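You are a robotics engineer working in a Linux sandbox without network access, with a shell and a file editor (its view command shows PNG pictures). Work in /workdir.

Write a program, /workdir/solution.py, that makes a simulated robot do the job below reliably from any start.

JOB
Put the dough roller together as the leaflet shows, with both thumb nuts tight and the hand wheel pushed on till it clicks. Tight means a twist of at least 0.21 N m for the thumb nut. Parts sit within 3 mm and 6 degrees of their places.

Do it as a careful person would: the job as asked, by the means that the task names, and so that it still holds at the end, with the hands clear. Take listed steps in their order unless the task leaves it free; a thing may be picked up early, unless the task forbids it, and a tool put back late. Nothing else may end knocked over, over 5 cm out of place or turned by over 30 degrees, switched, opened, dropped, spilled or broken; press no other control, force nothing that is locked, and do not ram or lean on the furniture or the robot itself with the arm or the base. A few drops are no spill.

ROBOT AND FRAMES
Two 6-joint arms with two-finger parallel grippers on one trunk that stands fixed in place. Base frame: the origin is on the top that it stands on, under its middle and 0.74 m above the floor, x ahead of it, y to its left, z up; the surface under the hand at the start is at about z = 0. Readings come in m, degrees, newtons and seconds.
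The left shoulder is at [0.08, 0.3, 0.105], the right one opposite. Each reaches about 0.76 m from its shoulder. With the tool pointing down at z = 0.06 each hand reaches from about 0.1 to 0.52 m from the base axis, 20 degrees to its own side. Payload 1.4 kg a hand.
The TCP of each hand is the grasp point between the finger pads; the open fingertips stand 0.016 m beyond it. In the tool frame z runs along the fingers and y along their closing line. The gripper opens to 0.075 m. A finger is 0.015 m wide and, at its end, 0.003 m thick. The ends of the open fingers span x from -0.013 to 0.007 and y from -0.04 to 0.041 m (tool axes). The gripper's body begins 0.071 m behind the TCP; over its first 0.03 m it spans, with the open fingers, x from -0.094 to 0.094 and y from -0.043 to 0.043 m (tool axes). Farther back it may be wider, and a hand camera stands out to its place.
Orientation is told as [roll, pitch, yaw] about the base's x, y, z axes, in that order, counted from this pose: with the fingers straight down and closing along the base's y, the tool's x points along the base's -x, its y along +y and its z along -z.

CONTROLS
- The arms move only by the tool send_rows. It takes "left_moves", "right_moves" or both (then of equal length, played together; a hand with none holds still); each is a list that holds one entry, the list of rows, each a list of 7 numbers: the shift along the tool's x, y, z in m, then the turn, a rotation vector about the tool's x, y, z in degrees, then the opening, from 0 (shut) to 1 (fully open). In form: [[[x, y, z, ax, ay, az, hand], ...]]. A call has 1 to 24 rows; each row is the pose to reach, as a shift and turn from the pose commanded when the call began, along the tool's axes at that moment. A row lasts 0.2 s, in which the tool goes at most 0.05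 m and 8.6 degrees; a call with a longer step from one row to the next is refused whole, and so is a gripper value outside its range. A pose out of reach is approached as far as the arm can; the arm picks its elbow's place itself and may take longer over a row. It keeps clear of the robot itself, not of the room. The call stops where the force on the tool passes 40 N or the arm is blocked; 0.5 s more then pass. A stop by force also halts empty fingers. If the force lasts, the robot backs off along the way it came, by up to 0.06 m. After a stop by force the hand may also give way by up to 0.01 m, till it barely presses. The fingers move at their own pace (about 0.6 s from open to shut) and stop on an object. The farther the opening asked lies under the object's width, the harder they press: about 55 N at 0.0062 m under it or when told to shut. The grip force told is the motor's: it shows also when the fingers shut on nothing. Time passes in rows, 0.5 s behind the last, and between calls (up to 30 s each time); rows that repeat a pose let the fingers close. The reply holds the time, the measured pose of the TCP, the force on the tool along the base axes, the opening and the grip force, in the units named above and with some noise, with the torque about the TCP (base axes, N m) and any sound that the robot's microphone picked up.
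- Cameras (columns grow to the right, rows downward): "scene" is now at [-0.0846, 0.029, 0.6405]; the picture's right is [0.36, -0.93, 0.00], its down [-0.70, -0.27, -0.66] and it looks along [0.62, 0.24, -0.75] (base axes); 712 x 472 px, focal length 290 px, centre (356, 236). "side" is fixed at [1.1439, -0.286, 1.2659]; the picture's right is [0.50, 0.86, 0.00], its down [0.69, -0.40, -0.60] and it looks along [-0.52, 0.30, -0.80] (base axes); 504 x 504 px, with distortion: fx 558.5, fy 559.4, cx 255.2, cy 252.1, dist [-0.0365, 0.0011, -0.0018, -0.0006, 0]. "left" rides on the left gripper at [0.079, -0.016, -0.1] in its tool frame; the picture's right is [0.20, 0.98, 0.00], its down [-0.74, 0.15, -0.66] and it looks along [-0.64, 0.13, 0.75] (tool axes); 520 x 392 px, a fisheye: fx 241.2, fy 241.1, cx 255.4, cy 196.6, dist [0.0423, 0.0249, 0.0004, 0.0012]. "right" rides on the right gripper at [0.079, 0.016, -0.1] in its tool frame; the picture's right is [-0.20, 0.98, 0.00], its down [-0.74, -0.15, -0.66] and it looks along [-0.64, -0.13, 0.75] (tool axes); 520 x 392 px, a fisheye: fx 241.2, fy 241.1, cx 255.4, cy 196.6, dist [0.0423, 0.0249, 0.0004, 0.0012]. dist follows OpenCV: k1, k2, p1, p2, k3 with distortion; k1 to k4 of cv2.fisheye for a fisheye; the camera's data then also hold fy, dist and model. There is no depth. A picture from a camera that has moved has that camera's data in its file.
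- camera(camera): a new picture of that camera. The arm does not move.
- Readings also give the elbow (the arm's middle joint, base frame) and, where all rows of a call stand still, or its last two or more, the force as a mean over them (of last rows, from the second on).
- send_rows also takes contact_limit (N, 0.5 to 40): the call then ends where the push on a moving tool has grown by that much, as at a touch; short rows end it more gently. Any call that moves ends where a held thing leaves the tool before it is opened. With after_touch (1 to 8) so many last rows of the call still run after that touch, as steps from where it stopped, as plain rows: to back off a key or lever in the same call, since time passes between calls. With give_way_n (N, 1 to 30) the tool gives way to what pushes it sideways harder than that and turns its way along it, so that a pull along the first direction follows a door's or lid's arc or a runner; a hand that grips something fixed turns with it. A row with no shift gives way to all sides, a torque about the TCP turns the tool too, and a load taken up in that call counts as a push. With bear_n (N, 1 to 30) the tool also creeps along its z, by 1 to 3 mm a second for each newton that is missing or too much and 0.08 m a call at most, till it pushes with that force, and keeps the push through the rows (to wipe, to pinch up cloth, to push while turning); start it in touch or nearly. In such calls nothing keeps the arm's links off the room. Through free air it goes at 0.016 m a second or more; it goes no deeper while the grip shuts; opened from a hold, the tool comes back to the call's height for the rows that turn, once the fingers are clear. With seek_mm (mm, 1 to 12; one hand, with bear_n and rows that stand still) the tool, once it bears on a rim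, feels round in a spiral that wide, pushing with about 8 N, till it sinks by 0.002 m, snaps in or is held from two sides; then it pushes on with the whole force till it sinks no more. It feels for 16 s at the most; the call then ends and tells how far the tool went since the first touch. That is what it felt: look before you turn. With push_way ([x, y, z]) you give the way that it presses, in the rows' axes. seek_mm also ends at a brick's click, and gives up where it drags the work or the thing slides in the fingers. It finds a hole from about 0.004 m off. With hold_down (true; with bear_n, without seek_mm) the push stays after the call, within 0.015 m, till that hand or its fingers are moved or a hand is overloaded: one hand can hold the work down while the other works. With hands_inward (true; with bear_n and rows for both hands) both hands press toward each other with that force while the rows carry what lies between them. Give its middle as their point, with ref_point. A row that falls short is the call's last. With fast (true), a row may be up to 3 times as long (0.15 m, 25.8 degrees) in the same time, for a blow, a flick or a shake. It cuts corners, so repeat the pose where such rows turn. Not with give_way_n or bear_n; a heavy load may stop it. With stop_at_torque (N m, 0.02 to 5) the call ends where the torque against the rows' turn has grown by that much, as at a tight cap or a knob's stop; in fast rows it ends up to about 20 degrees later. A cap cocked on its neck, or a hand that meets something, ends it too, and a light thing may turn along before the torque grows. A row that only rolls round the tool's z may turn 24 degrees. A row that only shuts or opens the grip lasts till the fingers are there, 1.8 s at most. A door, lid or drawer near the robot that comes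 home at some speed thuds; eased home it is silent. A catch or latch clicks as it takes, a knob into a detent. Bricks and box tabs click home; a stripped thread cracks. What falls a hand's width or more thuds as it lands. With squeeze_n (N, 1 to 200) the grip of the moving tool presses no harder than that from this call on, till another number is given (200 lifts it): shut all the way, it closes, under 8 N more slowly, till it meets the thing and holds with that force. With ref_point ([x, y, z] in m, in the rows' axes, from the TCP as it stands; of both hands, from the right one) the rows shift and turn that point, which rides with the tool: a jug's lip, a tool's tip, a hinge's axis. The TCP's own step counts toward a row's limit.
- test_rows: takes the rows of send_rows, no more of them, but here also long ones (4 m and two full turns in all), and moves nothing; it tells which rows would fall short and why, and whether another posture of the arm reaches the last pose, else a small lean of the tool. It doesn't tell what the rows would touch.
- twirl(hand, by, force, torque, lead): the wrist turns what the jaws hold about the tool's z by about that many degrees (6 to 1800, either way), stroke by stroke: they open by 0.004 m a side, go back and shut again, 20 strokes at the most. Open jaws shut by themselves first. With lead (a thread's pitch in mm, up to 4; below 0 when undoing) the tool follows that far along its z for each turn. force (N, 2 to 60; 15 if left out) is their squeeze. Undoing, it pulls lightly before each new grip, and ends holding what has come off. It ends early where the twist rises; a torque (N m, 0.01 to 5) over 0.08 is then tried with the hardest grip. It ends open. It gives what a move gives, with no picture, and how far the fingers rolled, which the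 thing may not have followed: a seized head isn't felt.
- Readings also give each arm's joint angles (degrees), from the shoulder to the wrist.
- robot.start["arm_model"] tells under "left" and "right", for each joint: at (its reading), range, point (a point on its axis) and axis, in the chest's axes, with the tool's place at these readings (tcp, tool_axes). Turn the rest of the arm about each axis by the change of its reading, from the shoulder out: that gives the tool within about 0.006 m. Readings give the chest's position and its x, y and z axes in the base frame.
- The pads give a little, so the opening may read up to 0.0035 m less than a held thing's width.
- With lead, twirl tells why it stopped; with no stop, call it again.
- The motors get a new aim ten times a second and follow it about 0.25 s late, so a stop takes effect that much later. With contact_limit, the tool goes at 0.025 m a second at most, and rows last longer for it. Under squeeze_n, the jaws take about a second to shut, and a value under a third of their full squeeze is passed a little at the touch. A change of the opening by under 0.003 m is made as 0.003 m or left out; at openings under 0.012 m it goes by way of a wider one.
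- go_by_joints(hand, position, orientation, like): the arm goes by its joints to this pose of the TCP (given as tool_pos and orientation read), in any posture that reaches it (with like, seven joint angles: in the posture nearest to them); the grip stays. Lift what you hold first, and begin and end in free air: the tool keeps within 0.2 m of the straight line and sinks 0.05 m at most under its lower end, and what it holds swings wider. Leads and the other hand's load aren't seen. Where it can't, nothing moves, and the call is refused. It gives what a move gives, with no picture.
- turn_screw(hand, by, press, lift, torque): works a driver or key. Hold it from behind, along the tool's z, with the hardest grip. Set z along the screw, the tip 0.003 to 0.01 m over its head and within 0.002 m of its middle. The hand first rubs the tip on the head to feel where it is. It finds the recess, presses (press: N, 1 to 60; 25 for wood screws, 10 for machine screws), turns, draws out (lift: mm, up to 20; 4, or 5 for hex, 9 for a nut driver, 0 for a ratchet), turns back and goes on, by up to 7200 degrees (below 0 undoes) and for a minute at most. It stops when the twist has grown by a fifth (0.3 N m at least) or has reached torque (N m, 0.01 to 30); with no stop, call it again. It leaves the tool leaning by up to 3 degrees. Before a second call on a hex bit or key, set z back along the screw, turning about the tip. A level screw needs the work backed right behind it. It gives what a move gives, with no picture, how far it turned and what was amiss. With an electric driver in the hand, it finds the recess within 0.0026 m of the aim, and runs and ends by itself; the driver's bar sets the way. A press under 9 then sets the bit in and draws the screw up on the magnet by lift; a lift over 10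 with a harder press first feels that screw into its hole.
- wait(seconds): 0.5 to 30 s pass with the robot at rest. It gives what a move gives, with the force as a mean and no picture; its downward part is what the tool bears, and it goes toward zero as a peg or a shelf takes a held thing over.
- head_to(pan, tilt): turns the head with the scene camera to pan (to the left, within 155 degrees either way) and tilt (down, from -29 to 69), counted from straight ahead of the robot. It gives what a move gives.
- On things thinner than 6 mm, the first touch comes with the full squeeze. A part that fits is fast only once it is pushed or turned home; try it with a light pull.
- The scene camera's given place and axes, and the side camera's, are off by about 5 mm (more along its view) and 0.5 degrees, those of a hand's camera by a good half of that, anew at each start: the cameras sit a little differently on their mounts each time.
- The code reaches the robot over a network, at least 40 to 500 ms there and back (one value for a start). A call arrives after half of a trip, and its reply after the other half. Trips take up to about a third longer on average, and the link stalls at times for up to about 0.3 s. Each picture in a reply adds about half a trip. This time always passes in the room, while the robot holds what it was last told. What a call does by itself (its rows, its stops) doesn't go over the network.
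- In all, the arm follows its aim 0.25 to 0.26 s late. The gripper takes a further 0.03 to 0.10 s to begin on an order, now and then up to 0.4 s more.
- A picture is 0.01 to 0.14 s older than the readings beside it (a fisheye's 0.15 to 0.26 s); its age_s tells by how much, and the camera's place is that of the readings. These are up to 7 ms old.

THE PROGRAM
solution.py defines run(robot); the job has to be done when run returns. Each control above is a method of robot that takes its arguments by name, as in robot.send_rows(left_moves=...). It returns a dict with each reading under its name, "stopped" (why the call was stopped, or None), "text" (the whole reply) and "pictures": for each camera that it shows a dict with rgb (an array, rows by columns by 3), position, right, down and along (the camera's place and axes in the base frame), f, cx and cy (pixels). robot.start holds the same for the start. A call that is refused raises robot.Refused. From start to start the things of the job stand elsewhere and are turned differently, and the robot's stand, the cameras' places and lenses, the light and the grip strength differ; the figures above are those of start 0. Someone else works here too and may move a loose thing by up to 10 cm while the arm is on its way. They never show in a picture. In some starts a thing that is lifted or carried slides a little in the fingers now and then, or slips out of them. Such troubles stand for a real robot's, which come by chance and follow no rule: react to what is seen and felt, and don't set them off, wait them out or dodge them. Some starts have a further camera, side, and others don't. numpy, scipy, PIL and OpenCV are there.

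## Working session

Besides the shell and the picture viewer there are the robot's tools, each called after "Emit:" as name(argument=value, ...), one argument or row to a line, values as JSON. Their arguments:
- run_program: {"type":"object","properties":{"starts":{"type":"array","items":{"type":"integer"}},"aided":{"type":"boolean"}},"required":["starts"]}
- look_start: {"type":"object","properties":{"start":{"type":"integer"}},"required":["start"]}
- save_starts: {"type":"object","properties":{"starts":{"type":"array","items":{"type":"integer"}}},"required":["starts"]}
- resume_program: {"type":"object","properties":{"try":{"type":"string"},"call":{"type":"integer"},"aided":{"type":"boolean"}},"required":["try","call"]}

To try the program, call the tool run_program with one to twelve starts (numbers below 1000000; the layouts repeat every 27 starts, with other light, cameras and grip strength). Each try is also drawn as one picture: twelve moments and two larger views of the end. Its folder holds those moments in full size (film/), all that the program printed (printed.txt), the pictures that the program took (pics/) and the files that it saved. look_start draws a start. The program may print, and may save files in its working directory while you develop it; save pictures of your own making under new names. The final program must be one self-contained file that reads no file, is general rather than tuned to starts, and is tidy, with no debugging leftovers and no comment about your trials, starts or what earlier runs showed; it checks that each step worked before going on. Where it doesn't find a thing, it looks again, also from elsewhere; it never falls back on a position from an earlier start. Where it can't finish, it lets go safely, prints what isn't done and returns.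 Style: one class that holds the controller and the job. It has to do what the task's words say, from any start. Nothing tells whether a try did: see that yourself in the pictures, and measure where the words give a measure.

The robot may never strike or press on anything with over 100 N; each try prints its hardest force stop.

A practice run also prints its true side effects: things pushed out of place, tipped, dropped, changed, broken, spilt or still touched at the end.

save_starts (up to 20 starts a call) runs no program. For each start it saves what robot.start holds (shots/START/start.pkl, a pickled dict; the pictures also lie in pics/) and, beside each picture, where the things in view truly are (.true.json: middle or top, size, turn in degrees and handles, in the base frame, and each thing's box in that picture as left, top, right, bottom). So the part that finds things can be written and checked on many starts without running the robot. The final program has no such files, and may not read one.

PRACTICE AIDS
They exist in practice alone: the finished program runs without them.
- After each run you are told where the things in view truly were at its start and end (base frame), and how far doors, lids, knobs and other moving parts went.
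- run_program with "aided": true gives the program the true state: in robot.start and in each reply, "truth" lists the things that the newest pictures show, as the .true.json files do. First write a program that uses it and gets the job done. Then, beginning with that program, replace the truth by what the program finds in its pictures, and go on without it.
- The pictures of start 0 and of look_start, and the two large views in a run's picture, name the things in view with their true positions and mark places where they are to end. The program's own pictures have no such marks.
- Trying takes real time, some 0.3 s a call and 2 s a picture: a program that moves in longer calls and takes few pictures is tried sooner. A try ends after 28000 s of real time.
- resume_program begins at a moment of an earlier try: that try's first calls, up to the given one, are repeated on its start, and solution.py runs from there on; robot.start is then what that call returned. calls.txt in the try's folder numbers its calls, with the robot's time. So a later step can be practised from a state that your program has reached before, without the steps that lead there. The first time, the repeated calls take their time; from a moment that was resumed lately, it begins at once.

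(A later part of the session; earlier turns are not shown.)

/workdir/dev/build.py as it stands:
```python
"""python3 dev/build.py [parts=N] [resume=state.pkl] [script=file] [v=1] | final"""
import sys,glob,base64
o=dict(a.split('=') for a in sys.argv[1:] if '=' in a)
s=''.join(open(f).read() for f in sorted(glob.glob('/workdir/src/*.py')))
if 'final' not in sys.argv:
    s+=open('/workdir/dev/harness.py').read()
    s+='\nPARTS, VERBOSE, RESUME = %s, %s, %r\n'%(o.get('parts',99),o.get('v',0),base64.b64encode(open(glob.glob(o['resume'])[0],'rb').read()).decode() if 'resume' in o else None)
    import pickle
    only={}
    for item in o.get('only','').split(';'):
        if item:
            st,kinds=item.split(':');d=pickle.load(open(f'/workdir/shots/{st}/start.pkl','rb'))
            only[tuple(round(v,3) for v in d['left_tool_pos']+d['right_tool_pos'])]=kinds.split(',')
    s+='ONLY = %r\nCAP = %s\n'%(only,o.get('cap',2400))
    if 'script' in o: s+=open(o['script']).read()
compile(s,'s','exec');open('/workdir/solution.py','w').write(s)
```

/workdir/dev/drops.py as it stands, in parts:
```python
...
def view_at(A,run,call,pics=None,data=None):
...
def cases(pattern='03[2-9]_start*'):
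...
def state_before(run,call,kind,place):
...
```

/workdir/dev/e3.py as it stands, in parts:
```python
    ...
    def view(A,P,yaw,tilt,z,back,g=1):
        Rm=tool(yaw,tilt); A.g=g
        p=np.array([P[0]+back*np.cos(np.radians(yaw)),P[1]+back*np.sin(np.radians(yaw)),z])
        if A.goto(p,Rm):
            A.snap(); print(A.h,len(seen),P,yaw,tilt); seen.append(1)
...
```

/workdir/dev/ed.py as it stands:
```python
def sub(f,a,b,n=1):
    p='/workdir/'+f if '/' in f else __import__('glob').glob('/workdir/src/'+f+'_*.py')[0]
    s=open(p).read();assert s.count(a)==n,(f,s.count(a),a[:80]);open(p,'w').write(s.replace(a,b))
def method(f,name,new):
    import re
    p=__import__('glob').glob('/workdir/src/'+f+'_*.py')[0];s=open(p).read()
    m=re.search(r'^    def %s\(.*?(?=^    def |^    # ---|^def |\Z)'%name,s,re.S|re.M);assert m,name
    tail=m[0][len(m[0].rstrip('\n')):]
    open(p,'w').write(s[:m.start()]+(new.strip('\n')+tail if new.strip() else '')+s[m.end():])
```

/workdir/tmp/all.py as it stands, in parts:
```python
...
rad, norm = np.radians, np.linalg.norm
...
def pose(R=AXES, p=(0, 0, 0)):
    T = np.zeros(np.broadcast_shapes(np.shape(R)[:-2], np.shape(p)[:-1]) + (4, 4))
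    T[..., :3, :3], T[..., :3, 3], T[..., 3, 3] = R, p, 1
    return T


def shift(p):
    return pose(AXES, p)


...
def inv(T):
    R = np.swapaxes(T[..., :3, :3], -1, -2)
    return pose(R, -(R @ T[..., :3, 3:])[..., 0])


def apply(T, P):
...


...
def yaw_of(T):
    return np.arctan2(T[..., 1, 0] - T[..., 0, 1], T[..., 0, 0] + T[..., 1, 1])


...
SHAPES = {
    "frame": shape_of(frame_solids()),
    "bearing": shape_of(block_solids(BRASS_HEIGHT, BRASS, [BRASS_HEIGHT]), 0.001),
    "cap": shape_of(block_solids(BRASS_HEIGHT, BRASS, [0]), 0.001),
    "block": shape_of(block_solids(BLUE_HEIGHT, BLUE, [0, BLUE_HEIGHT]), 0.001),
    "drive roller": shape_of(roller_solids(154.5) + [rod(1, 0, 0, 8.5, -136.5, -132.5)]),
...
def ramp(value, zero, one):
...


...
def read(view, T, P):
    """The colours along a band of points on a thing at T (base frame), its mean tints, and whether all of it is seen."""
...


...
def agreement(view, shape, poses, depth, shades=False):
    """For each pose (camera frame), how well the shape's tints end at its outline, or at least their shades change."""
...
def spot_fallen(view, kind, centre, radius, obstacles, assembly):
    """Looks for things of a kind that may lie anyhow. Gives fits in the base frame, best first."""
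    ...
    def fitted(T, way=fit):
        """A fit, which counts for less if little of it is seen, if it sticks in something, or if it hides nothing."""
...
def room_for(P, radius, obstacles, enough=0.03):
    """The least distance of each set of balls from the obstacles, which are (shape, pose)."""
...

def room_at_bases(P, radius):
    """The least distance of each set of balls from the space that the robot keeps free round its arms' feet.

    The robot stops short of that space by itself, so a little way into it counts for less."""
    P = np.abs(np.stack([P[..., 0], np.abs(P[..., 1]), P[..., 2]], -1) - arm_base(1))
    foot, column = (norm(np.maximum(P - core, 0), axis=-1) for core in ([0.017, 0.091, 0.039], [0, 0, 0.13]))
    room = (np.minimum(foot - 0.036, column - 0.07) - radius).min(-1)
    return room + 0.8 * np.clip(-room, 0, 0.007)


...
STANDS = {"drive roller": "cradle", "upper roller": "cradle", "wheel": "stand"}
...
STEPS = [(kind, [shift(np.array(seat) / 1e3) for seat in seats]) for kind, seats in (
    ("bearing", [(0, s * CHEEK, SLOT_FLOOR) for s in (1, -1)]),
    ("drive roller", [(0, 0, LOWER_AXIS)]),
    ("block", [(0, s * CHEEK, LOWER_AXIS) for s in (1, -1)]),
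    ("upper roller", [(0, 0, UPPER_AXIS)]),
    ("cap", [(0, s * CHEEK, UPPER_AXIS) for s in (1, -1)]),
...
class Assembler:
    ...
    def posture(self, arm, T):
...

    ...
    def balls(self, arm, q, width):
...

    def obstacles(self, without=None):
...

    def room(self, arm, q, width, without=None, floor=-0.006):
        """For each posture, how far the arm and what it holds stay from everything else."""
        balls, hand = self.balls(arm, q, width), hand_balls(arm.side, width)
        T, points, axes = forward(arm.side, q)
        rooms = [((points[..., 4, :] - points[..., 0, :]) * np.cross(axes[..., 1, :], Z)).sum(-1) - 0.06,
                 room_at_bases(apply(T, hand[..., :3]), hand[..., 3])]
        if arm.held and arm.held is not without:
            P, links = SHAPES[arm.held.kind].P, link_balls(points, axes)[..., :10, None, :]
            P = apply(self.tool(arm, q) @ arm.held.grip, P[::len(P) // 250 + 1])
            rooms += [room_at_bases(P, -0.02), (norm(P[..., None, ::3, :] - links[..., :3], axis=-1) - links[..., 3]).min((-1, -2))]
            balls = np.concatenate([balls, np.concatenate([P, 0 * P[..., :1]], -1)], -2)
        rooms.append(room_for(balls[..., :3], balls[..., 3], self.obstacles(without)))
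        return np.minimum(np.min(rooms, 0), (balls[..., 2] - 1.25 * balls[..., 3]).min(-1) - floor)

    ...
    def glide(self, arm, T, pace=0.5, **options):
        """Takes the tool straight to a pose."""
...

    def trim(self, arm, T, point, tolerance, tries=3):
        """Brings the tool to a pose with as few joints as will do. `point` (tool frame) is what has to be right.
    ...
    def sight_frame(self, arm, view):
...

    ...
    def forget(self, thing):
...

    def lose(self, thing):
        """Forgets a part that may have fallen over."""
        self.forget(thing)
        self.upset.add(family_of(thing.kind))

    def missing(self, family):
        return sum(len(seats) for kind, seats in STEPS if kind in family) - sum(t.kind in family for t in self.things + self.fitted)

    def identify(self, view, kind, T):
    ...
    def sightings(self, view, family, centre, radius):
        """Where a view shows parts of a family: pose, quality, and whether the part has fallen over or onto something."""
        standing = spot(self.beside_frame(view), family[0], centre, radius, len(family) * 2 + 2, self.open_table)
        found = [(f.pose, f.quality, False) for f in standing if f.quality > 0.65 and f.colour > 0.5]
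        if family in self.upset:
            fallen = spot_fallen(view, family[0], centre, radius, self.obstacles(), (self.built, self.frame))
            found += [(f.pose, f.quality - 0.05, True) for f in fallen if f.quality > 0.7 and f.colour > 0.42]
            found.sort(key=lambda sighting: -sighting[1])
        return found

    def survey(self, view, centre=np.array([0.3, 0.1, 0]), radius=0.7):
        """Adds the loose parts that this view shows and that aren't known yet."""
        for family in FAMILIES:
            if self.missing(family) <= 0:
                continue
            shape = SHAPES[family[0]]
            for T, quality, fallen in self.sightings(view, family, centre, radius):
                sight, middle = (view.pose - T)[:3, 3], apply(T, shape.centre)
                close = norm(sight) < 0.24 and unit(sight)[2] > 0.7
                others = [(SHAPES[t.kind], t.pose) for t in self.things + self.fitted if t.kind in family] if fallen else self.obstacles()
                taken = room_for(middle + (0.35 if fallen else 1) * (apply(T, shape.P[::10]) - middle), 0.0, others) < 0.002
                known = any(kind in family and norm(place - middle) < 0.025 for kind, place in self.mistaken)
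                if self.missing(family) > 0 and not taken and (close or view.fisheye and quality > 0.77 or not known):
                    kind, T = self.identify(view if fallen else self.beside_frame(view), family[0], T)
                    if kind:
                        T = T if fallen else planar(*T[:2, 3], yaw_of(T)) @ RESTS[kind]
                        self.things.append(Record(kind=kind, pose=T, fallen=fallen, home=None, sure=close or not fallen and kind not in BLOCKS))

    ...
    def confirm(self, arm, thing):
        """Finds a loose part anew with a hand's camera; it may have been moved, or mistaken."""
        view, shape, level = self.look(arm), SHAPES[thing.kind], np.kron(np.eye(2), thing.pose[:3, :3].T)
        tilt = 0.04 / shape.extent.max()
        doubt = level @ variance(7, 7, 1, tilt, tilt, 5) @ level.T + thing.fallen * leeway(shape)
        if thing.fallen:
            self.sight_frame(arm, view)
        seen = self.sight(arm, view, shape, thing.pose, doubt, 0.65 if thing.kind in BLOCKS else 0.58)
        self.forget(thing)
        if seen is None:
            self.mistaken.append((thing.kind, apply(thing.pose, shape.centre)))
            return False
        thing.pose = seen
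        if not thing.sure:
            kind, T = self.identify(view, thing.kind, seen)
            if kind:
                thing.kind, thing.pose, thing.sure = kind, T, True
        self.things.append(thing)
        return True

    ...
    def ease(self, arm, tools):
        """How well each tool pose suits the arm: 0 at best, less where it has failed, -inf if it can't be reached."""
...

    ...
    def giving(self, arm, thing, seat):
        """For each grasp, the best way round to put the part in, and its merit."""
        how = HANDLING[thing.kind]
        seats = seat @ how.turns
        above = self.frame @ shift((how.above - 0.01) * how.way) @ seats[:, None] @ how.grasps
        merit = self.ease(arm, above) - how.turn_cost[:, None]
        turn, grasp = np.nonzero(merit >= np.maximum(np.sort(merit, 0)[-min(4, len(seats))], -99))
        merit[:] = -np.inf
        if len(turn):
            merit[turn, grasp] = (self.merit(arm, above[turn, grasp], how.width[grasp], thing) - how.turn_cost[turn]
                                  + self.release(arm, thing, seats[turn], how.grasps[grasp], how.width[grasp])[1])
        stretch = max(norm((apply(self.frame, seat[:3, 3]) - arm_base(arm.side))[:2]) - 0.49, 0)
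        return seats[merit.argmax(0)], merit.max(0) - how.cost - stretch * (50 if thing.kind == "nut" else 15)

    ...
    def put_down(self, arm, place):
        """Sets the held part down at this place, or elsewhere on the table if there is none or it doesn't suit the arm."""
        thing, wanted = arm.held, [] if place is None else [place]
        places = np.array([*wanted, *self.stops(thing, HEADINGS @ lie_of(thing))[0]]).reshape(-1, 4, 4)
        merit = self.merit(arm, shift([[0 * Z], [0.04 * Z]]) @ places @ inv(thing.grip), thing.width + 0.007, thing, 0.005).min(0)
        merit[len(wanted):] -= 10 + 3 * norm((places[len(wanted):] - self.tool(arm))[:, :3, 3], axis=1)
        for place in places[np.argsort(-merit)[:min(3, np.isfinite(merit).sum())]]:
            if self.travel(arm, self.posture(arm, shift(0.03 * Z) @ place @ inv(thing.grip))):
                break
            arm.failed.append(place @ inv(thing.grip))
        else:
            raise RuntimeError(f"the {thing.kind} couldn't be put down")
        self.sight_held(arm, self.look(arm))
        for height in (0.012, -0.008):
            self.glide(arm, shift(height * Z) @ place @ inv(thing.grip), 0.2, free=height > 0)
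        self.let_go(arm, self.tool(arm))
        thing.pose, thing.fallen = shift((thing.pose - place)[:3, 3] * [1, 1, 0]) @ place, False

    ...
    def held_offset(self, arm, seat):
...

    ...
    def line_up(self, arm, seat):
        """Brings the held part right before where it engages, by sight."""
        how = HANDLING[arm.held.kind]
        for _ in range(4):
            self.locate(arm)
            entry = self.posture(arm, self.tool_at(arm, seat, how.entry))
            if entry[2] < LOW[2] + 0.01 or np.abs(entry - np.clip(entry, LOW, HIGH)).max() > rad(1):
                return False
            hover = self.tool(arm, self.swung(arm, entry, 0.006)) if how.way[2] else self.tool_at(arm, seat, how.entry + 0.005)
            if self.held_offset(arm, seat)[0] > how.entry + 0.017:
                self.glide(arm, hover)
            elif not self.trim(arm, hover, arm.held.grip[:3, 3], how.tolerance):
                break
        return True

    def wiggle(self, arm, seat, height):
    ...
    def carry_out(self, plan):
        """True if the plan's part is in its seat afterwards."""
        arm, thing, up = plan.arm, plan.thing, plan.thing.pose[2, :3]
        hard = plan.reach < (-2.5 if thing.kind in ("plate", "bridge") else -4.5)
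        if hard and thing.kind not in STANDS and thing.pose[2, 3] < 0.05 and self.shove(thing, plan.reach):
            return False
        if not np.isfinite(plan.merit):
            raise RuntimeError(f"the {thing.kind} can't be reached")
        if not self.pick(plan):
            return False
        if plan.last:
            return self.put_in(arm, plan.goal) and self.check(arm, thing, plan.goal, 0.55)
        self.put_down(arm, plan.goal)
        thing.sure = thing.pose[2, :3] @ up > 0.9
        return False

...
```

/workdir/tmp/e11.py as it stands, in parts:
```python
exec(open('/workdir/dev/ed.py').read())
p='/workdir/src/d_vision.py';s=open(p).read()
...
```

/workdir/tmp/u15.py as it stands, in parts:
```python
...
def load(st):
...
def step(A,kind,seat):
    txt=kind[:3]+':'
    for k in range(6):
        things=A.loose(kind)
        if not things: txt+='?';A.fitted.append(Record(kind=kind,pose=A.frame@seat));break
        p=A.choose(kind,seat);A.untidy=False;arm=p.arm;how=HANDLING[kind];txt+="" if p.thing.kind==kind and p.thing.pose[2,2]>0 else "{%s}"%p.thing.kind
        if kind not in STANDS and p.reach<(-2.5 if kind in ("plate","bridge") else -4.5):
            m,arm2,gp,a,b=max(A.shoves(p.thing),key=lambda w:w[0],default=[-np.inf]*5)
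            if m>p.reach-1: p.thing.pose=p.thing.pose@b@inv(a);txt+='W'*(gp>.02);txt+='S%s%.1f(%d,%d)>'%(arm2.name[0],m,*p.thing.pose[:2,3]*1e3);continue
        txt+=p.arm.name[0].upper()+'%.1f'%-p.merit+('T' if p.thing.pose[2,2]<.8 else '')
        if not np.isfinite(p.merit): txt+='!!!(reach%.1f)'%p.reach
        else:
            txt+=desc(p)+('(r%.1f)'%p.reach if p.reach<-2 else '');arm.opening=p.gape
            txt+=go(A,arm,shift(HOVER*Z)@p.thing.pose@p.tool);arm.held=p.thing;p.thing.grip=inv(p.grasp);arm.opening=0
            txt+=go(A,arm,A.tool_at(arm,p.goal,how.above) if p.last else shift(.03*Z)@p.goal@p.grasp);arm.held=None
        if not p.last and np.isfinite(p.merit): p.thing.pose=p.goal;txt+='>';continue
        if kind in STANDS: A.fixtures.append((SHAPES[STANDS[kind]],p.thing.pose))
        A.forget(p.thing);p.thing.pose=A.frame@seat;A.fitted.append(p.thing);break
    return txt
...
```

```bash
cd /workdir && cat > tmp/e1.py <<'EOF'
exec(open('dev/ed.py').read())
sub('g','''    def missing(self, family):''','''    def distrust(self, thing):
        """Forgets a part that doesn't seem to be where it was seen."""
        self.forget(thing)
        self.mistaken.append((thing.kind, apply(thing.pose, SHAPES[thing.kind].centre)))

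    def missing(self, family):''')
sub('g','''            fallen = spot_fallen(view, family[0], centre, radius, self.obstacles(), (self.built, self.frame))
''','''            stands = [(SHAPES[STANDS[t.kind]], t.pose) for t in self.things if t.kind in STANDS and t.home is None and not t.fallen]
            fallen = spot_fallen(view, family[0], centre, radius, self.obstacles() + stands, (self.built, self.frame))
''')
sub('g','''                others = [(SHAPES[t.kind], t.pose) for t in self.things + self.fitted if t.kind in family] if fallen else self.obstacles()
                taken = room_for(middle + (0.35 if fallen else 1) * (apply(T, shape.P[::10]) - middle), 0.0, others) < 0.002
                known = any(kind in family and norm(place - middle) < 0.025 for kind, place in self.mistaken)
                if self.missing(family) > 0 and not taken and (close or view.fisheye and quality > 0.77 or not known):
''','''                plain = close or view.fisheye and quality > 0.77
                others = [(SHAPES[t.kind], t.pose) for t in self.things + self.fitted if t.kind in family] if fallen else self.obstacles()
                taken = room_for(middle + (0.35 if fallen or plain else 1) * (apply(T, shape.P[::10]) - middle), 0.0, others) < 0.002
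                mistakes = sum(kind in family and norm(place - middle) < 0.025 for kind, place in self.mistaken)
                if self.missing(family) > 0 and not taken and mistakes < (3 if plain else 1):
''')
sub('g','''        self.forget(thing)
        if seen is None:
            self.mistaken.append((thing.kind, apply(thing.pose, shape.centre)))
            return False
        thing.pose = seen
''','''        if seen is None or thing.fallen and not thing.sure and agreement(view, shape, inv(view.pose) @ seen[None], 0.002, True)[0] < 0.25:
            self.distrust(thing)
            return False
        thing.pose = seen
''')
sub('g','''                thing.kind, thing.pose, thing.sure = kind, T, True
        self.things.append(thing)
''','''                thing.kind, thing.pose, thing.sure = kind, T, True
''')
sub('h','''            raise RuntimeError(f"the {thing.kind} can't be reached")
''','''            self.distrust(thing)
            return False
''')
# A
sub('h','''            elif not self.trim(arm, hover, arm.held.grip[:3, 3], how.tolerance):
                break
        return True
''','''            elif not self.trim(arm, hover, arm.held.grip[:3, 3], how.tolerance):
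                break
        return self.held_offset(arm, seat)[1] < 0.008
''')
EOF
python3 tmp/e1.py; grep -h "let_down from" runs/03[2-8]_start*/log.txt | sed 's/.*\[//; s/\]//' | python3 -c "
import sys,numpy as np
a=np.array([l.split() for l in sys.stdin],float);w=np.abs(a[:,1])>12
d=np.where(w,np.hypot(a[:,0],a[:,2]),np.hypot(a[:,0],a[:,1]));print(len(a),np.sort(d)[-25:].round(1)); print(np.sort(np.abs(a[:,5]))[-15:])"
```

```text
875 [  4.9   4.9   5.    5.    5.1   5.2   5.2   5.2   5.6   5.7   5.8   6.
   6.    7.1   7.3   7.6   7.6  11.7  11.9  12.   12.6  12.7  15.6  16.2
 167.7]
[1.25 1.26 1.26 1.3  1.34 1.37 1.38 1.39 1.43 1.45 1.53 1.61 1.83 2.
 2.  ]
```

```bash
cd /workdir && python3 - <<'EOF'
import glob,re,numpy as np
for f in sorted(glob.glob('runs/03[2-8]_start*/log.txt')):
    L=open(f).read().splitlines();kind=''
    for i,l in enumerate(L):
        if '=====' in l: kind=l.split()[2]
        if 'let_down from' in l:
            a=np.array(l.split('[')[1].strip(']').split(),float);d=np.hypot(a[0],a[2]) if kind=='wheel' else np.hypot(a[0],a[1])
            if d>7:
                print(f,kind,l.strip());print('    ',[x.strip()[:150] for x in L[i-4:i] if 'trim' in x][-1:]);print('    ',next(x.strip() for x in L[i+1:] if 'let_down' in x or 'LOST' in x))
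EOF
```

```text
runs/032_start61/log.txt plate 673     let_down from [ 6.92 -1.73 19.66  1.07  1.06 -0.07]
     ['673     trim True [-7.39  1.41 -2.46 -1.2  -1.5   0.19] -> [-6.75  1.69 -2.47 -1.23 -1.79  0.06]']
     678     let_down True at [-0.18 -1.68  3.62 -0.19 -0.25 -0.17] F [-5.  1. -4.] w 53.4
runs/032_start73/log.txt wheel 858     let_down from [-16.19 -16.93   1.28  -0.15  -0.    -0.39]
     ['858     trim False [ 0.3   0.31 -1.28  0.15  0.    0.39] -> [ 0.3   0.31 -1.28  0.15  0.    0.39]']
     865     let_down True at [-1.78 -1.1  -1.32 -0.7   1.19 -2.17] F [ 0.  0. -3.] w 16.6
runs/033_start75/log.txt nut 450     let_down from [ -5.85 -10.44  10.81  -0.78  -1.01  -0.19]
     ['450     trim True [7.2  9.39 9.23 1.58 0.01 0.03] -> [ 5.34  9.96 10.14  1.25  0.52  0.19]']
     455     let_down False at [ -3.03 -11.05  10.01  -0.41  -0.49  -0.82] F [ -9. -10.  -6.] w 30.6
runs/036_start85/log.txt cap 356       let_down from [12.14 -3.5  41.01 -0.76 -5.99  0.09]
     []
     361       let_down False at [12.58 -3.63 37.17 -1.51 -1.39  0.46] F [-8. -1. 11.] w 25.2
runs/036_start85/log.txt cap 370       let_down from [12.01 -4.24 39.41 -0.76 -4.73 -0.31]
     []
     375       let_down False at [12.62 -3.59 37.22 -1.47 -2.83 -0.08] F [-10.  -1.   9.] w 25.2
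runs/036_start85/log.txt cap 384       let_down from [11.38 -3.34 38.49 -0.54 -4.7  -0.65]
     []
     389       let_down False at [12.98 -3.6  37.77 -1.29 -5.73  0.4 ] F [-8. -1. 10.] w 25.2
runs/036_start85/log.txt cap 402       let_down from [11.14 -3.72 38.63 -0.61 -4.02 -0.28]
     []
     407       let_down False at [11.22 -4.   38.09 -1.99 -5.07 -0.06] F [-8. -1.  8.] w 25.2
runs/037_start100/log.txt bridge 590     let_down from [ 5.58  4.67 24.61  1.95  0.84 -0.09]
     ['590     trim True [-7.51 -6.66  4.1  -0.89 -1.01  0.29] -> [-7.17 -6.35  4.47 -1.43 -1.28  0.08]']
     595     let_down False at [-7.19 -1.85 28.11  1.22  0.08  0.52] F [-1. -2. -4.] w 21.7
runs/037_start100/log.txt wheel 1092     let_down from [-15.55 -15.71   0.04   0.14  -0.44   0.73]
     ['1092     trim True [-0.7   1.27 -2.68  0.34  0.83 -0.03] -> [-0.63 -0.64 -0.04 -0.14  0.44 -0.73]']
     1099     let_down True at [-0.62 -2.06 -0.09 -0.07 -1.82 -0.1 ] F [-2. -0. -3.] w 15.7
runs/037_start115/log.txt plate 644     let_down from [ 7.43 -1.65 24.39 -1.15 -1.17 -0.05]
     ['644     trim True [-1.32 -1.03 -3.27  0.2  -0.5  -0.06] -> [-7.27  1.61 -7.19  0.95  0.45  0.05]']
     649     let_down True at [-0.39 -1.13  2.22  0.01 -0.   -0.14] F [-8.  2. -6.] w 53.4
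runs/038_start113/log.txt bearing 92     let_down from [ 13.1   24.5  167.17  11.04  -6.23   0.66]
     []
     98     let_down False at [18.09 38.95 83.51  3.05 -2.03  0.63] F [1. 4. 3.] w 25.2
runs/038_start113/log.txt bearing 170     let_down from [  5.15   5.54 111.74   0.73  -1.84  -0.35]
     ['170     trim True [-3.19 -4.02 -2.36  2.74 -0.26 -0.3 ] -> [ -5.01  -7.51 -17.62  -0.09   1.53   0.36]']
     176     let_down False at [ 9.08  5.62 88.28 -2.08 -1.21 -0.48] F [0. 2. 2.] w 25.2
```

```bash
cd /workdir && cat > tmp/e1.py <<'EOF'
exec(open('dev/ed.py').read())
sub('h','return self.held_offset(arm, seat)[1] < 0.008','return self.held_offset(arm, seat)[1] < 0.009')
sub('e','''def room_at_bases(''','''def room_below(balls):
    """How high each set of balls is over the table, allowing for the corners that balls round off."""
    return (balls[..., 2] - 1.25 * balls[..., 3]).min(-1)


def room_at_bases(''')
sub('f','(balls[..., 2] - 1.25 * balls[..., 3]).min(-1) - floor','room_below(balls) - floor')
sub('h','''        for height in (0.012, -0.008):
            self.glide(arm, shift(height * Z) @ place @ inv(thing.grip), 0.2, free=height > 0)
''','''        tool = place @ inv(thing.grip)
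        lowest = -min(0.008, room_below(self.balls(arm, self.posture(arm, tool), thing.width)) + 0.004)
        for height in (0.02, 0):
            self.glide(arm, shift((lowest + height) * Z) @ tool, 0.2, free=height > 0)
''')
sub('g','''        merit = self.ease(arm, above) - how.turn_cost[:, None]
''','''        cost = how.turn_cost[:, None] + 3 * ramp(self.posture(arm, above)[..., 2], rad(45), rad(25)) ** 2
        merit = self.ease(arm, above) - cost
''')
sub('g','- how.turn_cost[turn]\n','- cost[turn, grasp]\n')
EOF
python3 tmp/e1.py; sed -i 's/;arm.held=None$/;arm.held=None;txt+="<e%d>"%np.degrees(arm.q[2]) if arm.q[2]<.75 else ""/' tmp/u15.py; (timeout 570 python3 tmp/u15.py 5 15 8 7 19 0 1 2 3 4 > tmp/o1.txt 2>&1 & timeout 570 python3 tmp/u15.py 6 9 10 11 12 13 14 16 17 18 > tmp/o2.txt 2>&1; wait); cat tmp/o1.txt tmp/o2.txt
```

```text
5 12s bea:L0.7 bea:R1.9<e42> dri:L0.2 blo:L1.5 blo:R1.7 upp:L0.1 cap:L2.5 cap:L0.4 bri:L1.6y25 nut:L0.0 nut:L0.5 pla:L1.0y20 pla:L1.2 whe:L1.4*
15 10s bea:L0.8 bea:L0.8 dri:L0.2 blo:L0.6 blo:R1.9>L0.4 upp:L0.2 cap:L2.9 cap:L0.5 bri:L5.2k15y55 nut:L0.3 nut:L0.4 pla:L9.7y-70<e37> pla:R2.7y-20>L0.5 whe:R2.0
8 10s bea:L0.8 bea:R0.9 dri:L0.2 blo:L0.6 blo:R2.1>R0.6 upp:L0.2 cap:R4.4>L2.9 cap:R0.6<e40> bri:L2.3y-25 nut:L0.0 nut:R0.2<e37> pla:R7.5y20*<e26> pla:R2.0y-20 whe:R1.4
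7 13s bea:L0.8 bea:R0.9 dri:L0.2 blo:L1.0 blo:L1.6 upp:L0.1 cap:L4.1 cap:R0.6<e40> bri:L3.1>L1.5y25 nut:L0.0 nut:R0.1<e37> pla:L5.8<e35> pla:R4.6k14y-45(r-2.3)>L0.5 whe:R1.4
19 29s bea:L2.9[ROUTE 2]*>L0.8 bea:L5.3k18(r-3.0)>L0.7 dri:L1.4 blo:R2.3**>L0.7 blo:L3.1y-9>L0.4 upp:L1.0 cap:L3.2 cap:R4.0k15y9(r-2.0)>L0.4 bri:WSl-4.5(628,457)>L3.9>R1.9 nut:L0.5 nut:R3.7(r-2.2)**>L0.0 pla:R2.0y20 pla:L0.5 whe:L4.5y-26
0 18s bea:L0.7 bea:L0.8 dri:L0.2 blo:R2.1>L0.6 blo:L1.9>L0.4 upp:L0.1 cap:L2.6 cap:L0.4 bri:L4.6>L3.0y55 nut:L0.0 nut:R1.5>L0.0 pla:L1.8y-20 pla:L4.6k14y45(r-2.3)>L0.5 whe:L1.4*
1 15s bea:L0.7 bea:R1.3<e40> dri:L0.2 blo:L0.6 blo:L1.8 upp:L0.1 cap:L3.7 cap:L0.9 bri:L2.9y25 nut:L0.0 nut:L0.0 pla:L2.2 pla:Sr-3.4(554,-85)>R2.8y20>L0.5 whe:R1.4
2 21s bea:L0.7 bea:R3.6 dri:L0.2 blo:L0.6 blo:R1.9>L0.4 upp:L0.1 cap:L2.5 cap:R1.8<e35> bri:L1.2y25 nut:L0.0 nut:L0.1 pla:L1.4y-20 pla:R2.9y20>L0.5* whe:L1.4*
3 11s bea:L0.7 bea:R1.8 dri:L0.9 blo:L0.6 blo:L1.2 upp:L0.1 cap:L2.7 cap:L0.5 bri:L2.0y25 nut:L0.0 nut:L0.0 pla:L1.7 pla:R2.1>L0.5 whe:L4.4y-26
4 9s bea:L0.7 bea:L0.9 dri:L0.2 blo:L0.6 blo:R1.2 upp:L0.1 cap:L2.8 cap:L0.9 bri:L0.6y-25 nut:L0.1 nut:R1.8>L0.0 pla:L1.7 pla:L2.0y45 whe:R1.4
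6 14s bea:L0.7 bea:R2.8k14 dri:L0.2 blo:R2.1>L0.6 blo:R2.7>L0.5<e38> upp:L0.1 cap:L3.3 cap:R0.7 bri:L2.3y25 nut:L0.4 nut:R0.3 pla:L3.4y20 pla:R2.7y45>L0.5 whe:R1.4
9 16s bea:L0.7 bea:R2.2k9<e38> dri:L0.4 blo:R2.1>L0.6 blo:R0.8<e42> upp:L0.1 cap:L3.3 cap:R0.9<e34> bri:L1.5y25 nut:R1.5>L0.0 nut:R1.6>L0.1 pla:L2.8y-20 pla:R2.3<e41> whe:R1.4
10 15s bea:L0.7 bea:L3.7k31(r-2.4) dri:L0.4 blo:L0.8 blo:R0.9* upp:L0.2 cap:L3.2 cap:L0.9 bri:L1.6y25 nut:R1.5>L0.0 nut:L2.6k14(r-2.2) pla:L2.3y20 pla:R2.0>L0.5 whe:R1.4
11 12s bea:L1.7 bea:R2.3>L0.8 dri:L0.2 blo:L0.6 blo:R2.0<e38> upp:L0.0 cap:L2.5 cap:L0.4 bri:L0.9y25 nut:L0.0 nut:L0.0 pla:L1.3 pla:L2.4y-20* whe:L1.4*
12 13s bea:L0.7 bea:L0.9 dri:L0.2 blo:R2.1>L0.6 blo:R1.9 upp:L0.1 cap:L3.7 cap:R1.8<e38> bri:L1.7y25 nut:L0.0 nut:L0.0 pla:L1.3 pla:R2.4y-20>L0.5 whe:L1.4*
13 16s bea:L0.8 bea:R0.9 dri:L0.2 blo:L0.8 blo:R0.6 upp:L0.3 cap:L2.9 cap:R2.1>R0.6 bri:L4.0>R2.3<e37> nut:L0.5 nut:R0.1 pla:R4.5y20*<e41> pla:R3.9k15y-45>L0.5 whe:R1.4
14 9s bea:L0.7 bea:R2.2>L0.7 dri:L0.2 blo:L0.6 blo:L0.3 upp:L0.1 cap:L2.5 cap:L0.4 bri:L1.7y-25 nut:L0.0 nut:L0.4 pla:L1.1 pla:L1.2* whe:L1.4*
16 15s bea:R2.3>L0.8 bea:R2.5>L0.9 dri:L0.2 blo:L0.6 blo:R0.6 upp:L0.1 cap:L3.6 cap:R2.1>L0.6 bri:L3.0>L1.3y25 nut:R1.5>L0.0 nut:R0.1<e38> pla:L4.8 pla:R2.4y20 whe:R1.4
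17 13s bea:L0.8 bea:R2.0 dri:L0.5 blo:R2.1>L0.6 blo:L1.9k9 upp:L0.1 cap:L2.8 cap:R2.0>R0.5 bri:L2.0y25 nut:L0.0 nut:R0.1 pla:R4.8k14y20 pla:R1.0<e39> whe:R1.4
18 12s bea:L0.9 bea:R1.0<e38> dri:L0.2 blo:L0.6 blo:R0.8<e42> upp:L0.1 cap:L3.9 cap:R0.9** bri:L2.2y25 nut:L0.0 nut:R1.6 pla:L2.9y20 pla:R3.4y-45>L0.5 whe:R1.4
```

```bash
cd /workdir && cat > tmp/b2.py <<'EOF'
exec(open('dev/fake.py').read())
import collections
D=collections.defaultdict(dict)
for f in sorted(glob.glob('runs/0[23]*_start*/s*_end.pkl')):
    st=int(f.split('start')[1].split('/')[0])
    try: S=pickle.load(open(f,'rb'))[1]
    except Exception: continue
    D[st%27][st]=(*(S['frame'][:2,3]*1e3).round().astype(int).tolist(),int(np.degrees(yaw_of(S['frame']))))
for k in sorted(D): print(k,D[k])
EOF
python3 tmp/b2.py; (timeout 570 python3 tmp/u15.py 20 21 22 23 > tmp/o1.txt 2>&1 & timeout 570 python3 tmp/u15.py 24 25 26 > tmp/o2.txt 2>&1; wait); cat tmp/o1.txt tmp/o2.txt
```

```text
0 {0: (397, 263, 3), 54: (391, 259, 3), 81: (402, 259, 3), 108: (381, 265, 3)}
1 {1: (405, 182, -1), 55: (390, 185, -1), 82: (407, 189, 0), 109: (398, 189, 0)}
2 {2: (334, 253, 10), 56: (330, 254, 11), 83: (333, 252, 11), 110: (336, 248, 10)}
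3 {3: (407, 206, 6), 30: (393, 196, 6), 57: (395, 208, 5), 84: (403, 206, 5), 111: (402, 204, 6)}
4 {4: (400, 186, 4), 58: (408, 195, 4), 85: (407, 194, 4), 112: (405, 180, 4)}
5 {5: (319, 255, 12), 32: (320, 251, 12), 59: (319, 245, 12), 86: (325, 256, 12), 113: (324, 252, 12)}
6 {6: (428, 120, -3), 33: (429, 136, -4), 60: (442, 126, -4), 87: (444, 126, -4)}
7 {7: (443, 98, -6), 61: (435, 98, -6), 88: (438, 93, -6), 115: (448, 98, -6)}
8 {8: (449, 92, -7), 62: (447, 86, -6), 89: (436, 86, -7)}
9 {9: (398, 171, 4), 36: (415, 179, 5), 63: (419, 177, 4), 117: (411, 179, 5)}
10 {10: (420, 154, 3), 37: (423, 150, 3), 64: (405, 140, 2), 91: (417, 143, 2)}
11 {11: (356, 254, 11), 38: (372, 259, 11), 65: (360, 257, 11), 119: (358, 262, 11)}
12 {12: (390, 224, 9), 39: (396, 247, 10), 66: (392, 239, 9), 120: (393, 239, 9)}
13 {13: (440, 81, -12), 67: (437, 80, -11), 94: (431, 79, -11)}
14 {14: (354, 253, 7), 68: (347, 256, 7), 122: (346, 262, 7)}
15 {15: (458, 206, -3), 42: (445, 199, -4), 69: (441, 198, -4), 96: (438, 200, -3)}
16 {16: (432, 108, -6), 43: (438, 112, -6), 70: (431, 112, -6)}
17 {17: (415, 66, -8), 44: (420, 68, -8), 71: (422, 72, -8), 98: (427, 62, -8)}
18 {18: (430, 145, 0), 45: (429, 140, -1), 72: (426, 143, 0)}
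19 {19: (407, 101, -44), 73: (400, 106, -43), 100: (399, 96, -44)}
20 {20: (430, 83, -11), 74: (423, 77, -11)}
21 {21: (418, 163, 0), 75: (421, 152, 1)}
22 {22: (390, 133, -1), 76: (401, 134, -1)}
23 {23: (407, 214, -4), 77: (411, 207, -4), 104: (408, 215, -4), 131: (403, 210, -3)}
24 {24: (358, 215, 0), 78: (360, 215, 0)}
25 {25: (402, 119, -7), 79: (400, 118, -6), 106: (394, 122, -7), 133: (393, 120, -6)}
26 {26: (341, 85, -13), 53: (337, 93, -13), 80: (340, 86, -13), 107: (331, 80, -13), 134: (331, 82, -13)}
20 11s bea:L0.8 bea:R1.4 dri:L0.2 blo:L0.6 blo:R0.6 upp:L0.2 cap:L3.0 cap:R2.1>L0.6<e41> bri:L3.7>L2.2y25 nut:L0.0 nut:R0.3 pla:R4.1y-20 pla:R1.2<e39> whe:R1.4
21 11s bea:L0.7 bea:L0.8 dri:L0.2 blo:L0.6 blo:R2.0>L0.5 upp:L0.1 cap:L2.6 cap:L0.5 bri:L0.7y-25 nut:L0.4 nut:R1.6>L0.1 pla:L2.5y20 pla:R2.5y-20 whe:R1.4
22 12s bea:L0.7 bea:R0.9 dri:L0.4 blo:L0.8 blo:R0.6 upp:L0.1 cap:L3.6 cap:R2.0>L0.5 bri:L1.6y25 nut:R1.5>L0.0 nut:R0.1 pla:L2.0y-20 pla:R1.8 whe:R1.4
23 12s bea:L0.7 bea:L1.2 dri:L0.2 blo:L0.8 blo:L2.5k29 upp:L0.2 cap:L2.6 cap:L0.4 bri:L4.6y-25 nut:L0.0 nut:R1.5>L0.0 pla:L2.8 pla:R2.2y20>L0.5 whe:L1.4*
24 16s bea:L0.7 bea:L0.8 dri:L0.2 blo:R2.1>L0.6 blo:L2.7 upp:L0.1 cap:L2.5 cap:R1.9>L0.4 bri:L2.6k15y25 nut:L0.0 nut:L0.5 pla:L1.2 pla:R2.7y-70>L0.5 whe:R1.4
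25 12s bea:R2.3>L0.7 bea:R2.3 dri:L0.2 blo:L0.6 blo:R1.1 upp:L0.1 cap:L3.9 cap:R0.6 bri:L2.3y-25 nut:L0.1 nut:L0.4 pla:L2.6y20 pla:L6.5k9y70(r-4.1)>L0.5 whe:R1.4
26 24s bea:R2.2*>L0.7 bea:R4.9k9y-9(r-2.6)>L0.8 dri:L0.2 blo:L0.6 blo:R1.6 upp:L0.1 cap:L3.1 cap:R0.6* bri:L1.7y-25 nut:L0.1 nut:R0.3** pla:R3.2>L1.6 pla:R2.4y-45>L0.5 whe:R2.6
```

```bash
cd /workdir && cat > tmp/b3.py <<'EOF'
__name__='x';exec(open('tmp/u15.py').read())
for st in map(int,sys.argv[1:]):
    A=load(st);F=A.frame;fx=list(A.fixtures)
    for dx,dy in ((0,0),(5,8),(10,0),(15,8),(20,0),(30,0)):
        d=shift([dx/1e3,dy/1e3,0]);A.frame=d@F;A.fixtures=[(s,d@T if s is not SHAPES['mast'] else T) for s,T in fx];A.things=[];out=[]
        A.fitted=[]
        for kind,seats in STEPS:
            for seat in seats:
                t=Record(kind=kind,pose=A.frame@seat)
                if kind in('plate','bridge','nut','cap'):
                    ms=[A.giving(a,t,seat)[1].max() for a in A.arms]
                    if max(ms)<-3: out.append('%s %.1f/%.1f'%(kind,*ms))
                A.fitted.append(t)
        print(st,(A.frame[:2,3]*1e3).round(),out,flush=True)
EOF
(python3 tmp/b3.py 15 8 7 > tmp/o1.txt 2>&1 & python3 tmp/b3.py 6 16 13 > tmp/o2.txt 2>&1; wait); cat tmp/o1.txt tmp/o2.txt
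```

```text
15 [458. 206.] ['bridge -4.0/-inf', 'plate -7.9/-inf']
15 [463. 214.] ['bridge -4.4/-inf', 'plate -9.0/-inf']
15 [468. 206.] ['bridge -4.3/-inf', 'plate -9.8/-inf']
15 [473. 214.] ['bridge -5.4/-inf', 'plate -inf/-inf']
15 [478. 206.] ['bridge -4.8/-inf', 'plate -inf/-inf']
15 [488. 206.] ['bridge -6.1/-inf', 'plate -inf/-inf']
8 [449.  92.] ['plate -7.7/-6.9']
8 [454. 100.] ['plate -9.8/-9.6']
8 [459.  92.] ['plate -12.8/-10.0']
8 [464. 100.] ['plate -inf/-11.6']
8 [469.  92.] ['plate -inf/-11.8']
8 [479.  92.] ['cap -3.1/-inf', 'plate -inf/-inf']
7 [443.  98.] ['plate -5.4/-6.6']
7 [448. 106.] ['plate -7.0/-8.6']
7 [453.  98.] ['plate -8.8/-9.2']
7 [458. 106.] ['plate -10.4/-11.2']
7 [463.  98.] ['plate -inf/-11.3']
7 [473.  98.] ['plate -inf/-inf']
6 [428. 120.] ['plate -3.2/-8.2']
6 [433. 128.] ['plate -3.7/-11.0']
6 [438. 120.] ['plate -4.1/-11.0']
6 [443. 128.] ['plate -4.5/-13.9']
6 [448. 120.] ['plate -4.7/-14.5']
6 [458. 120.] ['plate -6.7/-inf']
16 [432. 108.] ['plate -4.5/-5.8']
16 [437. 116.] ['plate -4.9/-7.0']
16 [442. 108.] ['plate -5.2/-7.2']
16 [447. 116.] ['plate -6.7/-10.8']
16 [452. 108.] ['plate -8.3/-10.8']
16 [462. 108.] ['plate -11.9/-12.5']
13 [440.  81.] ['plate -10.2/-3.9']
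13 [445.  89.] ['plate -11.5/-4.3']
13 [450.  81.] ['plate -inf/-4.4']
13 [455.  89.] ['plate -inf/-4.9']
13 [460.  81.] ['plate -inf/-5.0']
13 [470.  81.] ['cap -3.2/-inf', 'plate -inf/-6.7']
```

```bash
cd /workdir && cat > tmp/b4.py <<'EOF'
exec(open('dev/drops.py').read())
np.set_printoptions(precision=2,suppress=True,linewidth=200)
for run,call,kind,place,pics in cases()[int(sys.argv[1])::2]:
    A,t=state_before(run,call,kind,place);n=len(A.things);txt=''
    for c in pics:
        arm,view=view_at(A,run,c)
        if arm: A.sight_frame(arm,view)
        A.survey(view,place*[1,1,0],.25)
        if len(A.things)>n:
            f=A.things[-1];txt='%d %s %s %s fallen %d sure %d agree %.2f'%(c,f.kind,(apply(f.pose,SHAPES[f.kind].centre)*1e3).round(),f.pose[2,:3],f.fallen,f.sure,agreement(view,SHAPES[f.kind],inv(view.pose)@f.pose[None],.002,True)[0]);break
    print(run,call,kind,(place*1e3).round(),pics,'->',txt,flush=True)
EOF
(timeout 560 python3 tmp/b4.py 0 > tmp/o1.txt 2>&1 & timeout 560 python3 tmp/b4.py 1 > tmp/o2.txt 2>&1; wait); sort tmp/o1.txt tmp/o2.txt
```

```text
032_start56 31 bearing [208. -82.  67.] [37] -> 37 bearing [205. -86.   9.] [-0.   -0.07  1.  ] fallen 1 sure 1 agree 0.82
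032_start56 628 cap [ 358. -218.  110.] [631] -> 631 bearing [ 405. -199.   10.] [0. 0. 1.] fallen 0 sure 1 agree 0.99
032_start57 126 block [175.  46.  88.] [130] -> 130 block [113.  10.  16.] [ 0.04 -1.   -0.01] fallen 1 sure 1 agree 0.99
033_start63 882 plate [488. 210. 127.] [921] -> 921 plate [247. 171.   6.] [0.03 0.   1.  ] fallen 1 sure 1 agree 0.99
033_start63 915 plate [243. 176.  68.] [921] -> 921 plate [247. 171.   6.] [0.04 0.   1.  ] fallen 1 sure 1 agree 0.99
033_start76 241 cap [ 250. -205.   78.] [244] -> 244 cap [ 259. -203.   10.] [0. 0. 1.] fallen 0 sure 1 agree 0.95
033_start77 204 cap [258. -76. 226.] [210] -> 210 cap [186.  16.  16.] [0.01 0.05 1.  ] fallen 1 sure 1 agree 0.84
033_start77 269 bridge [439. 700.  90.] [272, 275, 278] -> 272 bridge [379. 703.  14.] [0.02 0.01 1.  ] fallen 1 sure 1 agree 0.67
033_start77 668 plate [ 524. -148.   77.] [671] -> 671 plate [ 541. -149.    6.] [0. 0. 1.] fallen 0 sure 1 agree 0.73
036_start78 1035 cap [ 359. -142.  159.] [1038, 1040, 1045] -> 1038 bearing [359.  64.  65.] [ 0.   -0.03  1.  ] fallen 1 sure 0 agree 0.66
036_start78 26 bearing [409. 338. 330.] [29, 31, 33] -> 33 bearing [356. 432.  30.] [-0.04  0.84 -0.54] fallen 1 sure 1 agree 0.70
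036_start78 681 bearing [199. 170. 216.] [685, 687, 690] -> 685 cap [179. -80.   9.] [0.03 0.02 1.  ] fallen 1 sure 0 agree 0.75
036_start78 758 block [207.  15.  92.] [764] -> 764 block [285.  48.  15.] [ 0.   -1.    0.01] fallen 1 sure 1 agree 0.97
036_start78 775 block [ 89. -60.  86.] [778] -> 778 block [106. -40.  24.] [0. 0. 1.] fallen 0 sure 1 agree 0.87
036_start78 818 block [326.  59. 195.] [821, 823] -> 821 block [283.  38.  14.] [-0.   -1.    0.03] fallen 1 sure 1 agree 0.81
036_start79 117 bearing [253.  12. 127.] [120] -> 120 bearing [232. -20.  10.] [0. 0. 1.] fallen 0 sure 1 agree 0.94
036_start79 215 block [390. -34. 263.] [221, 226, 228] -> 
036_start79 399 bridge [390. 101. 239.] [402, 407, 412] -> 
036_start79 41 bearing [271. -16. 144.] [47] -> 47 bearing [435. -76.  10.] [0. 0. 1.] fallen 0 sure 0 agree 0.95
036_start81 180 block [252. 105.  89.] [186] -> 186 block [242.  75.  24.] [0. 0. 1.] fallen 0 sure 1 agree 0.96
036_start81 289 cap [314. 124. 181.] [292, 294, 299] -> 292 cap [375.  67.  19.] [0.42 0.03 0.91] fallen 1 sure 1 agree 0.89
036_start81 51 bearing [408. 141. 195.] [68, 70, 72] -> 72 cap [308. 104.  14.] [ 0.17 -0.03  0.98] fallen 1 sure 1 agree 0.89
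036_start82 100 bearing [ 356. -209.  107.] [103] -> 103 bearing [ 362. -223.   15.] [ 0.08  0.99 -0.13] fallen 1 sure 1 agree 0.86
036_start82 240 block [377. 307. 272.] [243, 246, 248] -> 248 block [449. 453.  26.] [ 0.   -0.01 -1.  ] fallen 1 sure 1 agree 0.98
036_start82 296 block [236. 173.  74.] [299] -> 299 block [260. 175.  24.] [0. 0. 1.] fallen 0 sure 1 agree 0.93
036_start82 32 bearing [281.  83. 119.] [35] -> 35 cap [250.  46.   9.] [-0.    0.02  1.  ] fallen 1 sure 1 agree 0.96
036_start82 377 cap [384.   4. 159.] [380] -> 380 bearing [382.  37.  14.] [0.01 0.27 0.96] fallen 1 sure 1 agree 0.86
036_start82 457 bridge [372. 691. 164.] [460] -> 460 bridge [377. 701.  11.] [0. 0. 1.] fallen 0 sure 1 agree 0.69
036_start82 699 plate [314.  55. 258.] [702] -> 702 plate [291. -88.   6.] [0. 0. 1.] fallen 0 sure 1 agree 0.23
036_start82 747 plate [161. 134. 162.] [753] -> 753 plate [150. 143.  35.] [-0.05 -0.31 -0.95] fallen 1 sure 1 agree 1.00
036_start83 303 bridge [378. 248. 326.] [306, 308, 310] -> 308 bridge [419. 337.  45.] [-0.83 -0.05 -0.55] fallen 1 sure 1 agree 0.50
036_start84 146 block [410. 325. 251.] [149, 151, 153] -> 151 block [349. 398.  12.] [ 0.02 -1.    0.01] fallen 1 sure 1 agree 0.83
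036_start84 194 block [354. 237. 200.] [200, 204] -> 200 block [157. 264.  12.] [0.02 1.   0.01] fallen 1 sure 0 agree 0.94
036_start84 317 cap [379. 272. 240.] [320] -> 
036_start84 433 bridge [377. 193. 279.] [440, 442, 448] -> 
036_start84 58 bearing [ 531. -215.  128.] [61] -> 61 bearing [ 541. -217.   10.] [0. 0. 1.] fallen 0 sure 1 agree 0.95
036_start85 154 block [281. 112. 150.] [157] -> 157 block [271.  76.  16.] [0.01 1.   0.03] fallen 1 sure 1 agree 0.97
036_start85 213 block [ 360. -320.   61.] [219] -> 219 block [ 365. -275.   18.] [0.   1.   0.03] fallen 1 sure 1 agree 1.00
036_start85 303 cap [377. 310. 249.] [306, 310] -> 310 bearing [395. 300. 139.] [-0.39  0.49  0.78] fallen 1 sure 1 agree 0.87
036_start85 32 bearing [422. 192. 199.] [35, 38] -> 35 bearing [505. 265.  10.] [0. 0. 1.] fallen 0 sure 0 agree 0.44
036_start85 74 bearing [241. 301. 128.] [77] -> 77 bearing [280. 314.  16.] [0.17 0.06 0.98] fallen 1 sure 1 agree 0.87
036_start86 215 block [443.  68. 175.] [218] -> 218 block [370. -15.  23.] [-0.    0.01 -1.  ] fallen 1 sure 1 agree 0.96
036_start86 278 cap [304. 372. 200.] [281, 283, 285] -> 285 bearing [459. 407. 116.] [ 0.92 -0.37 -0.13] fallen 1 sure 0 agree 0.61
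036_start86 58 bearing [334. 128. 265.] [62, 64, 69] -> 64 cap [324.  26.  31.] [-0.26 -0.43  0.86] fallen 1 sure 1 agree 0.95
036_start88 29 bearing [437. 197. 184.] [32, 36, 41] -> 36 bearing [451.  57.  17.] [0.04 0.01 1.  ] fallen 1 sure 0 agree 0.94
037_start104 230 cap [ 304. -146.   82.] [236, 241] -> 236 cap [ 311. -151.   10.] [0. 0. 1.] fallen 0 sure 0 agree 0.79
037_start106 45 bearing [205.  19.  71.] [51, 56] -> 51 bearing [204.  20.  10.] [0. 0. 1.] fallen 0 sure 0 agree 0.87
037_start94 330 nut [ 320. -296.   66.] [337] -> 337 nut [ 290. -323.    9.] [-0.   -0.07  1.  ] fallen 1 sure 0 agree 0.93
038_start108 274 bridge [150.  89.  77.] [278] -> 278 bridge [165. 134.  11.] [0. 0. 1.] fallen 0 sure 1 agree 0.72
038_start109 64 bearing [ 426. -294.   69.] [67, 69] -> 67 bearing [ 442. -301.    7.] [-0.06  0.05  1.  ] fallen 1 sure 0 agree 0.91
038_start111 233 cap [457.  -3. 166.] [236] -> 236 cap [439. -69.  10.] [0. 0. 1.] fallen 0 sure 0 agree 0.96
038_start119 744 plate [407.  41.  64.] [747] -> 747 plate [411.  36.   6.] [0. 0. 1.] fallen 0 sure 1 agree 0.99
038_start119 797 plate [166.  85.  69.] [800, 805] -> 800 plate [168.  91.   5.] [0.04 0.01 1.  ] fallen 1 sure 0 agree 0.99
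038_start133 32 bearing [199.  61.  43.] [35, 40] -> 35 bearing [203.  60.  10.] [0. 0. 1.] fallen 0 sure 0 agree 0.70
```

```bash
cd /workdir; timeout 550 python3 tmp/z3.py runs/038_* 2>&1 | cut -c1-200 | tail -15; python3 dev/build.py cap=4200; rm -rf tmp/src_045; cp -r src tmp/src_045
```

```text
[] 038_start108 14 14 max d 0.0 6s
[] 038_start109 14 14 max d 0.0 4s
[] 038_start110 14 14 max d 0.0 6s
[] 038_start111 14 14 max d 0.7 5s
[] 038_start112 14 14 max d 0.0 4s
[] 038_start113 14 14 max d 2.6 6s
[] 038_start117 14 14 max d 0.3 5s
[] 038_start119 14 14 max d 2.7 6s
[] 038_start120 14 14 max d 4.1 4s
[('drive roller', array([174., 457.]))] 038_start122 14 14 max d 9000.0 6s
[] 038_start131 14 14 max d 2.3 5s
[] 038_start133 14 14 max d 3.8 5s
```

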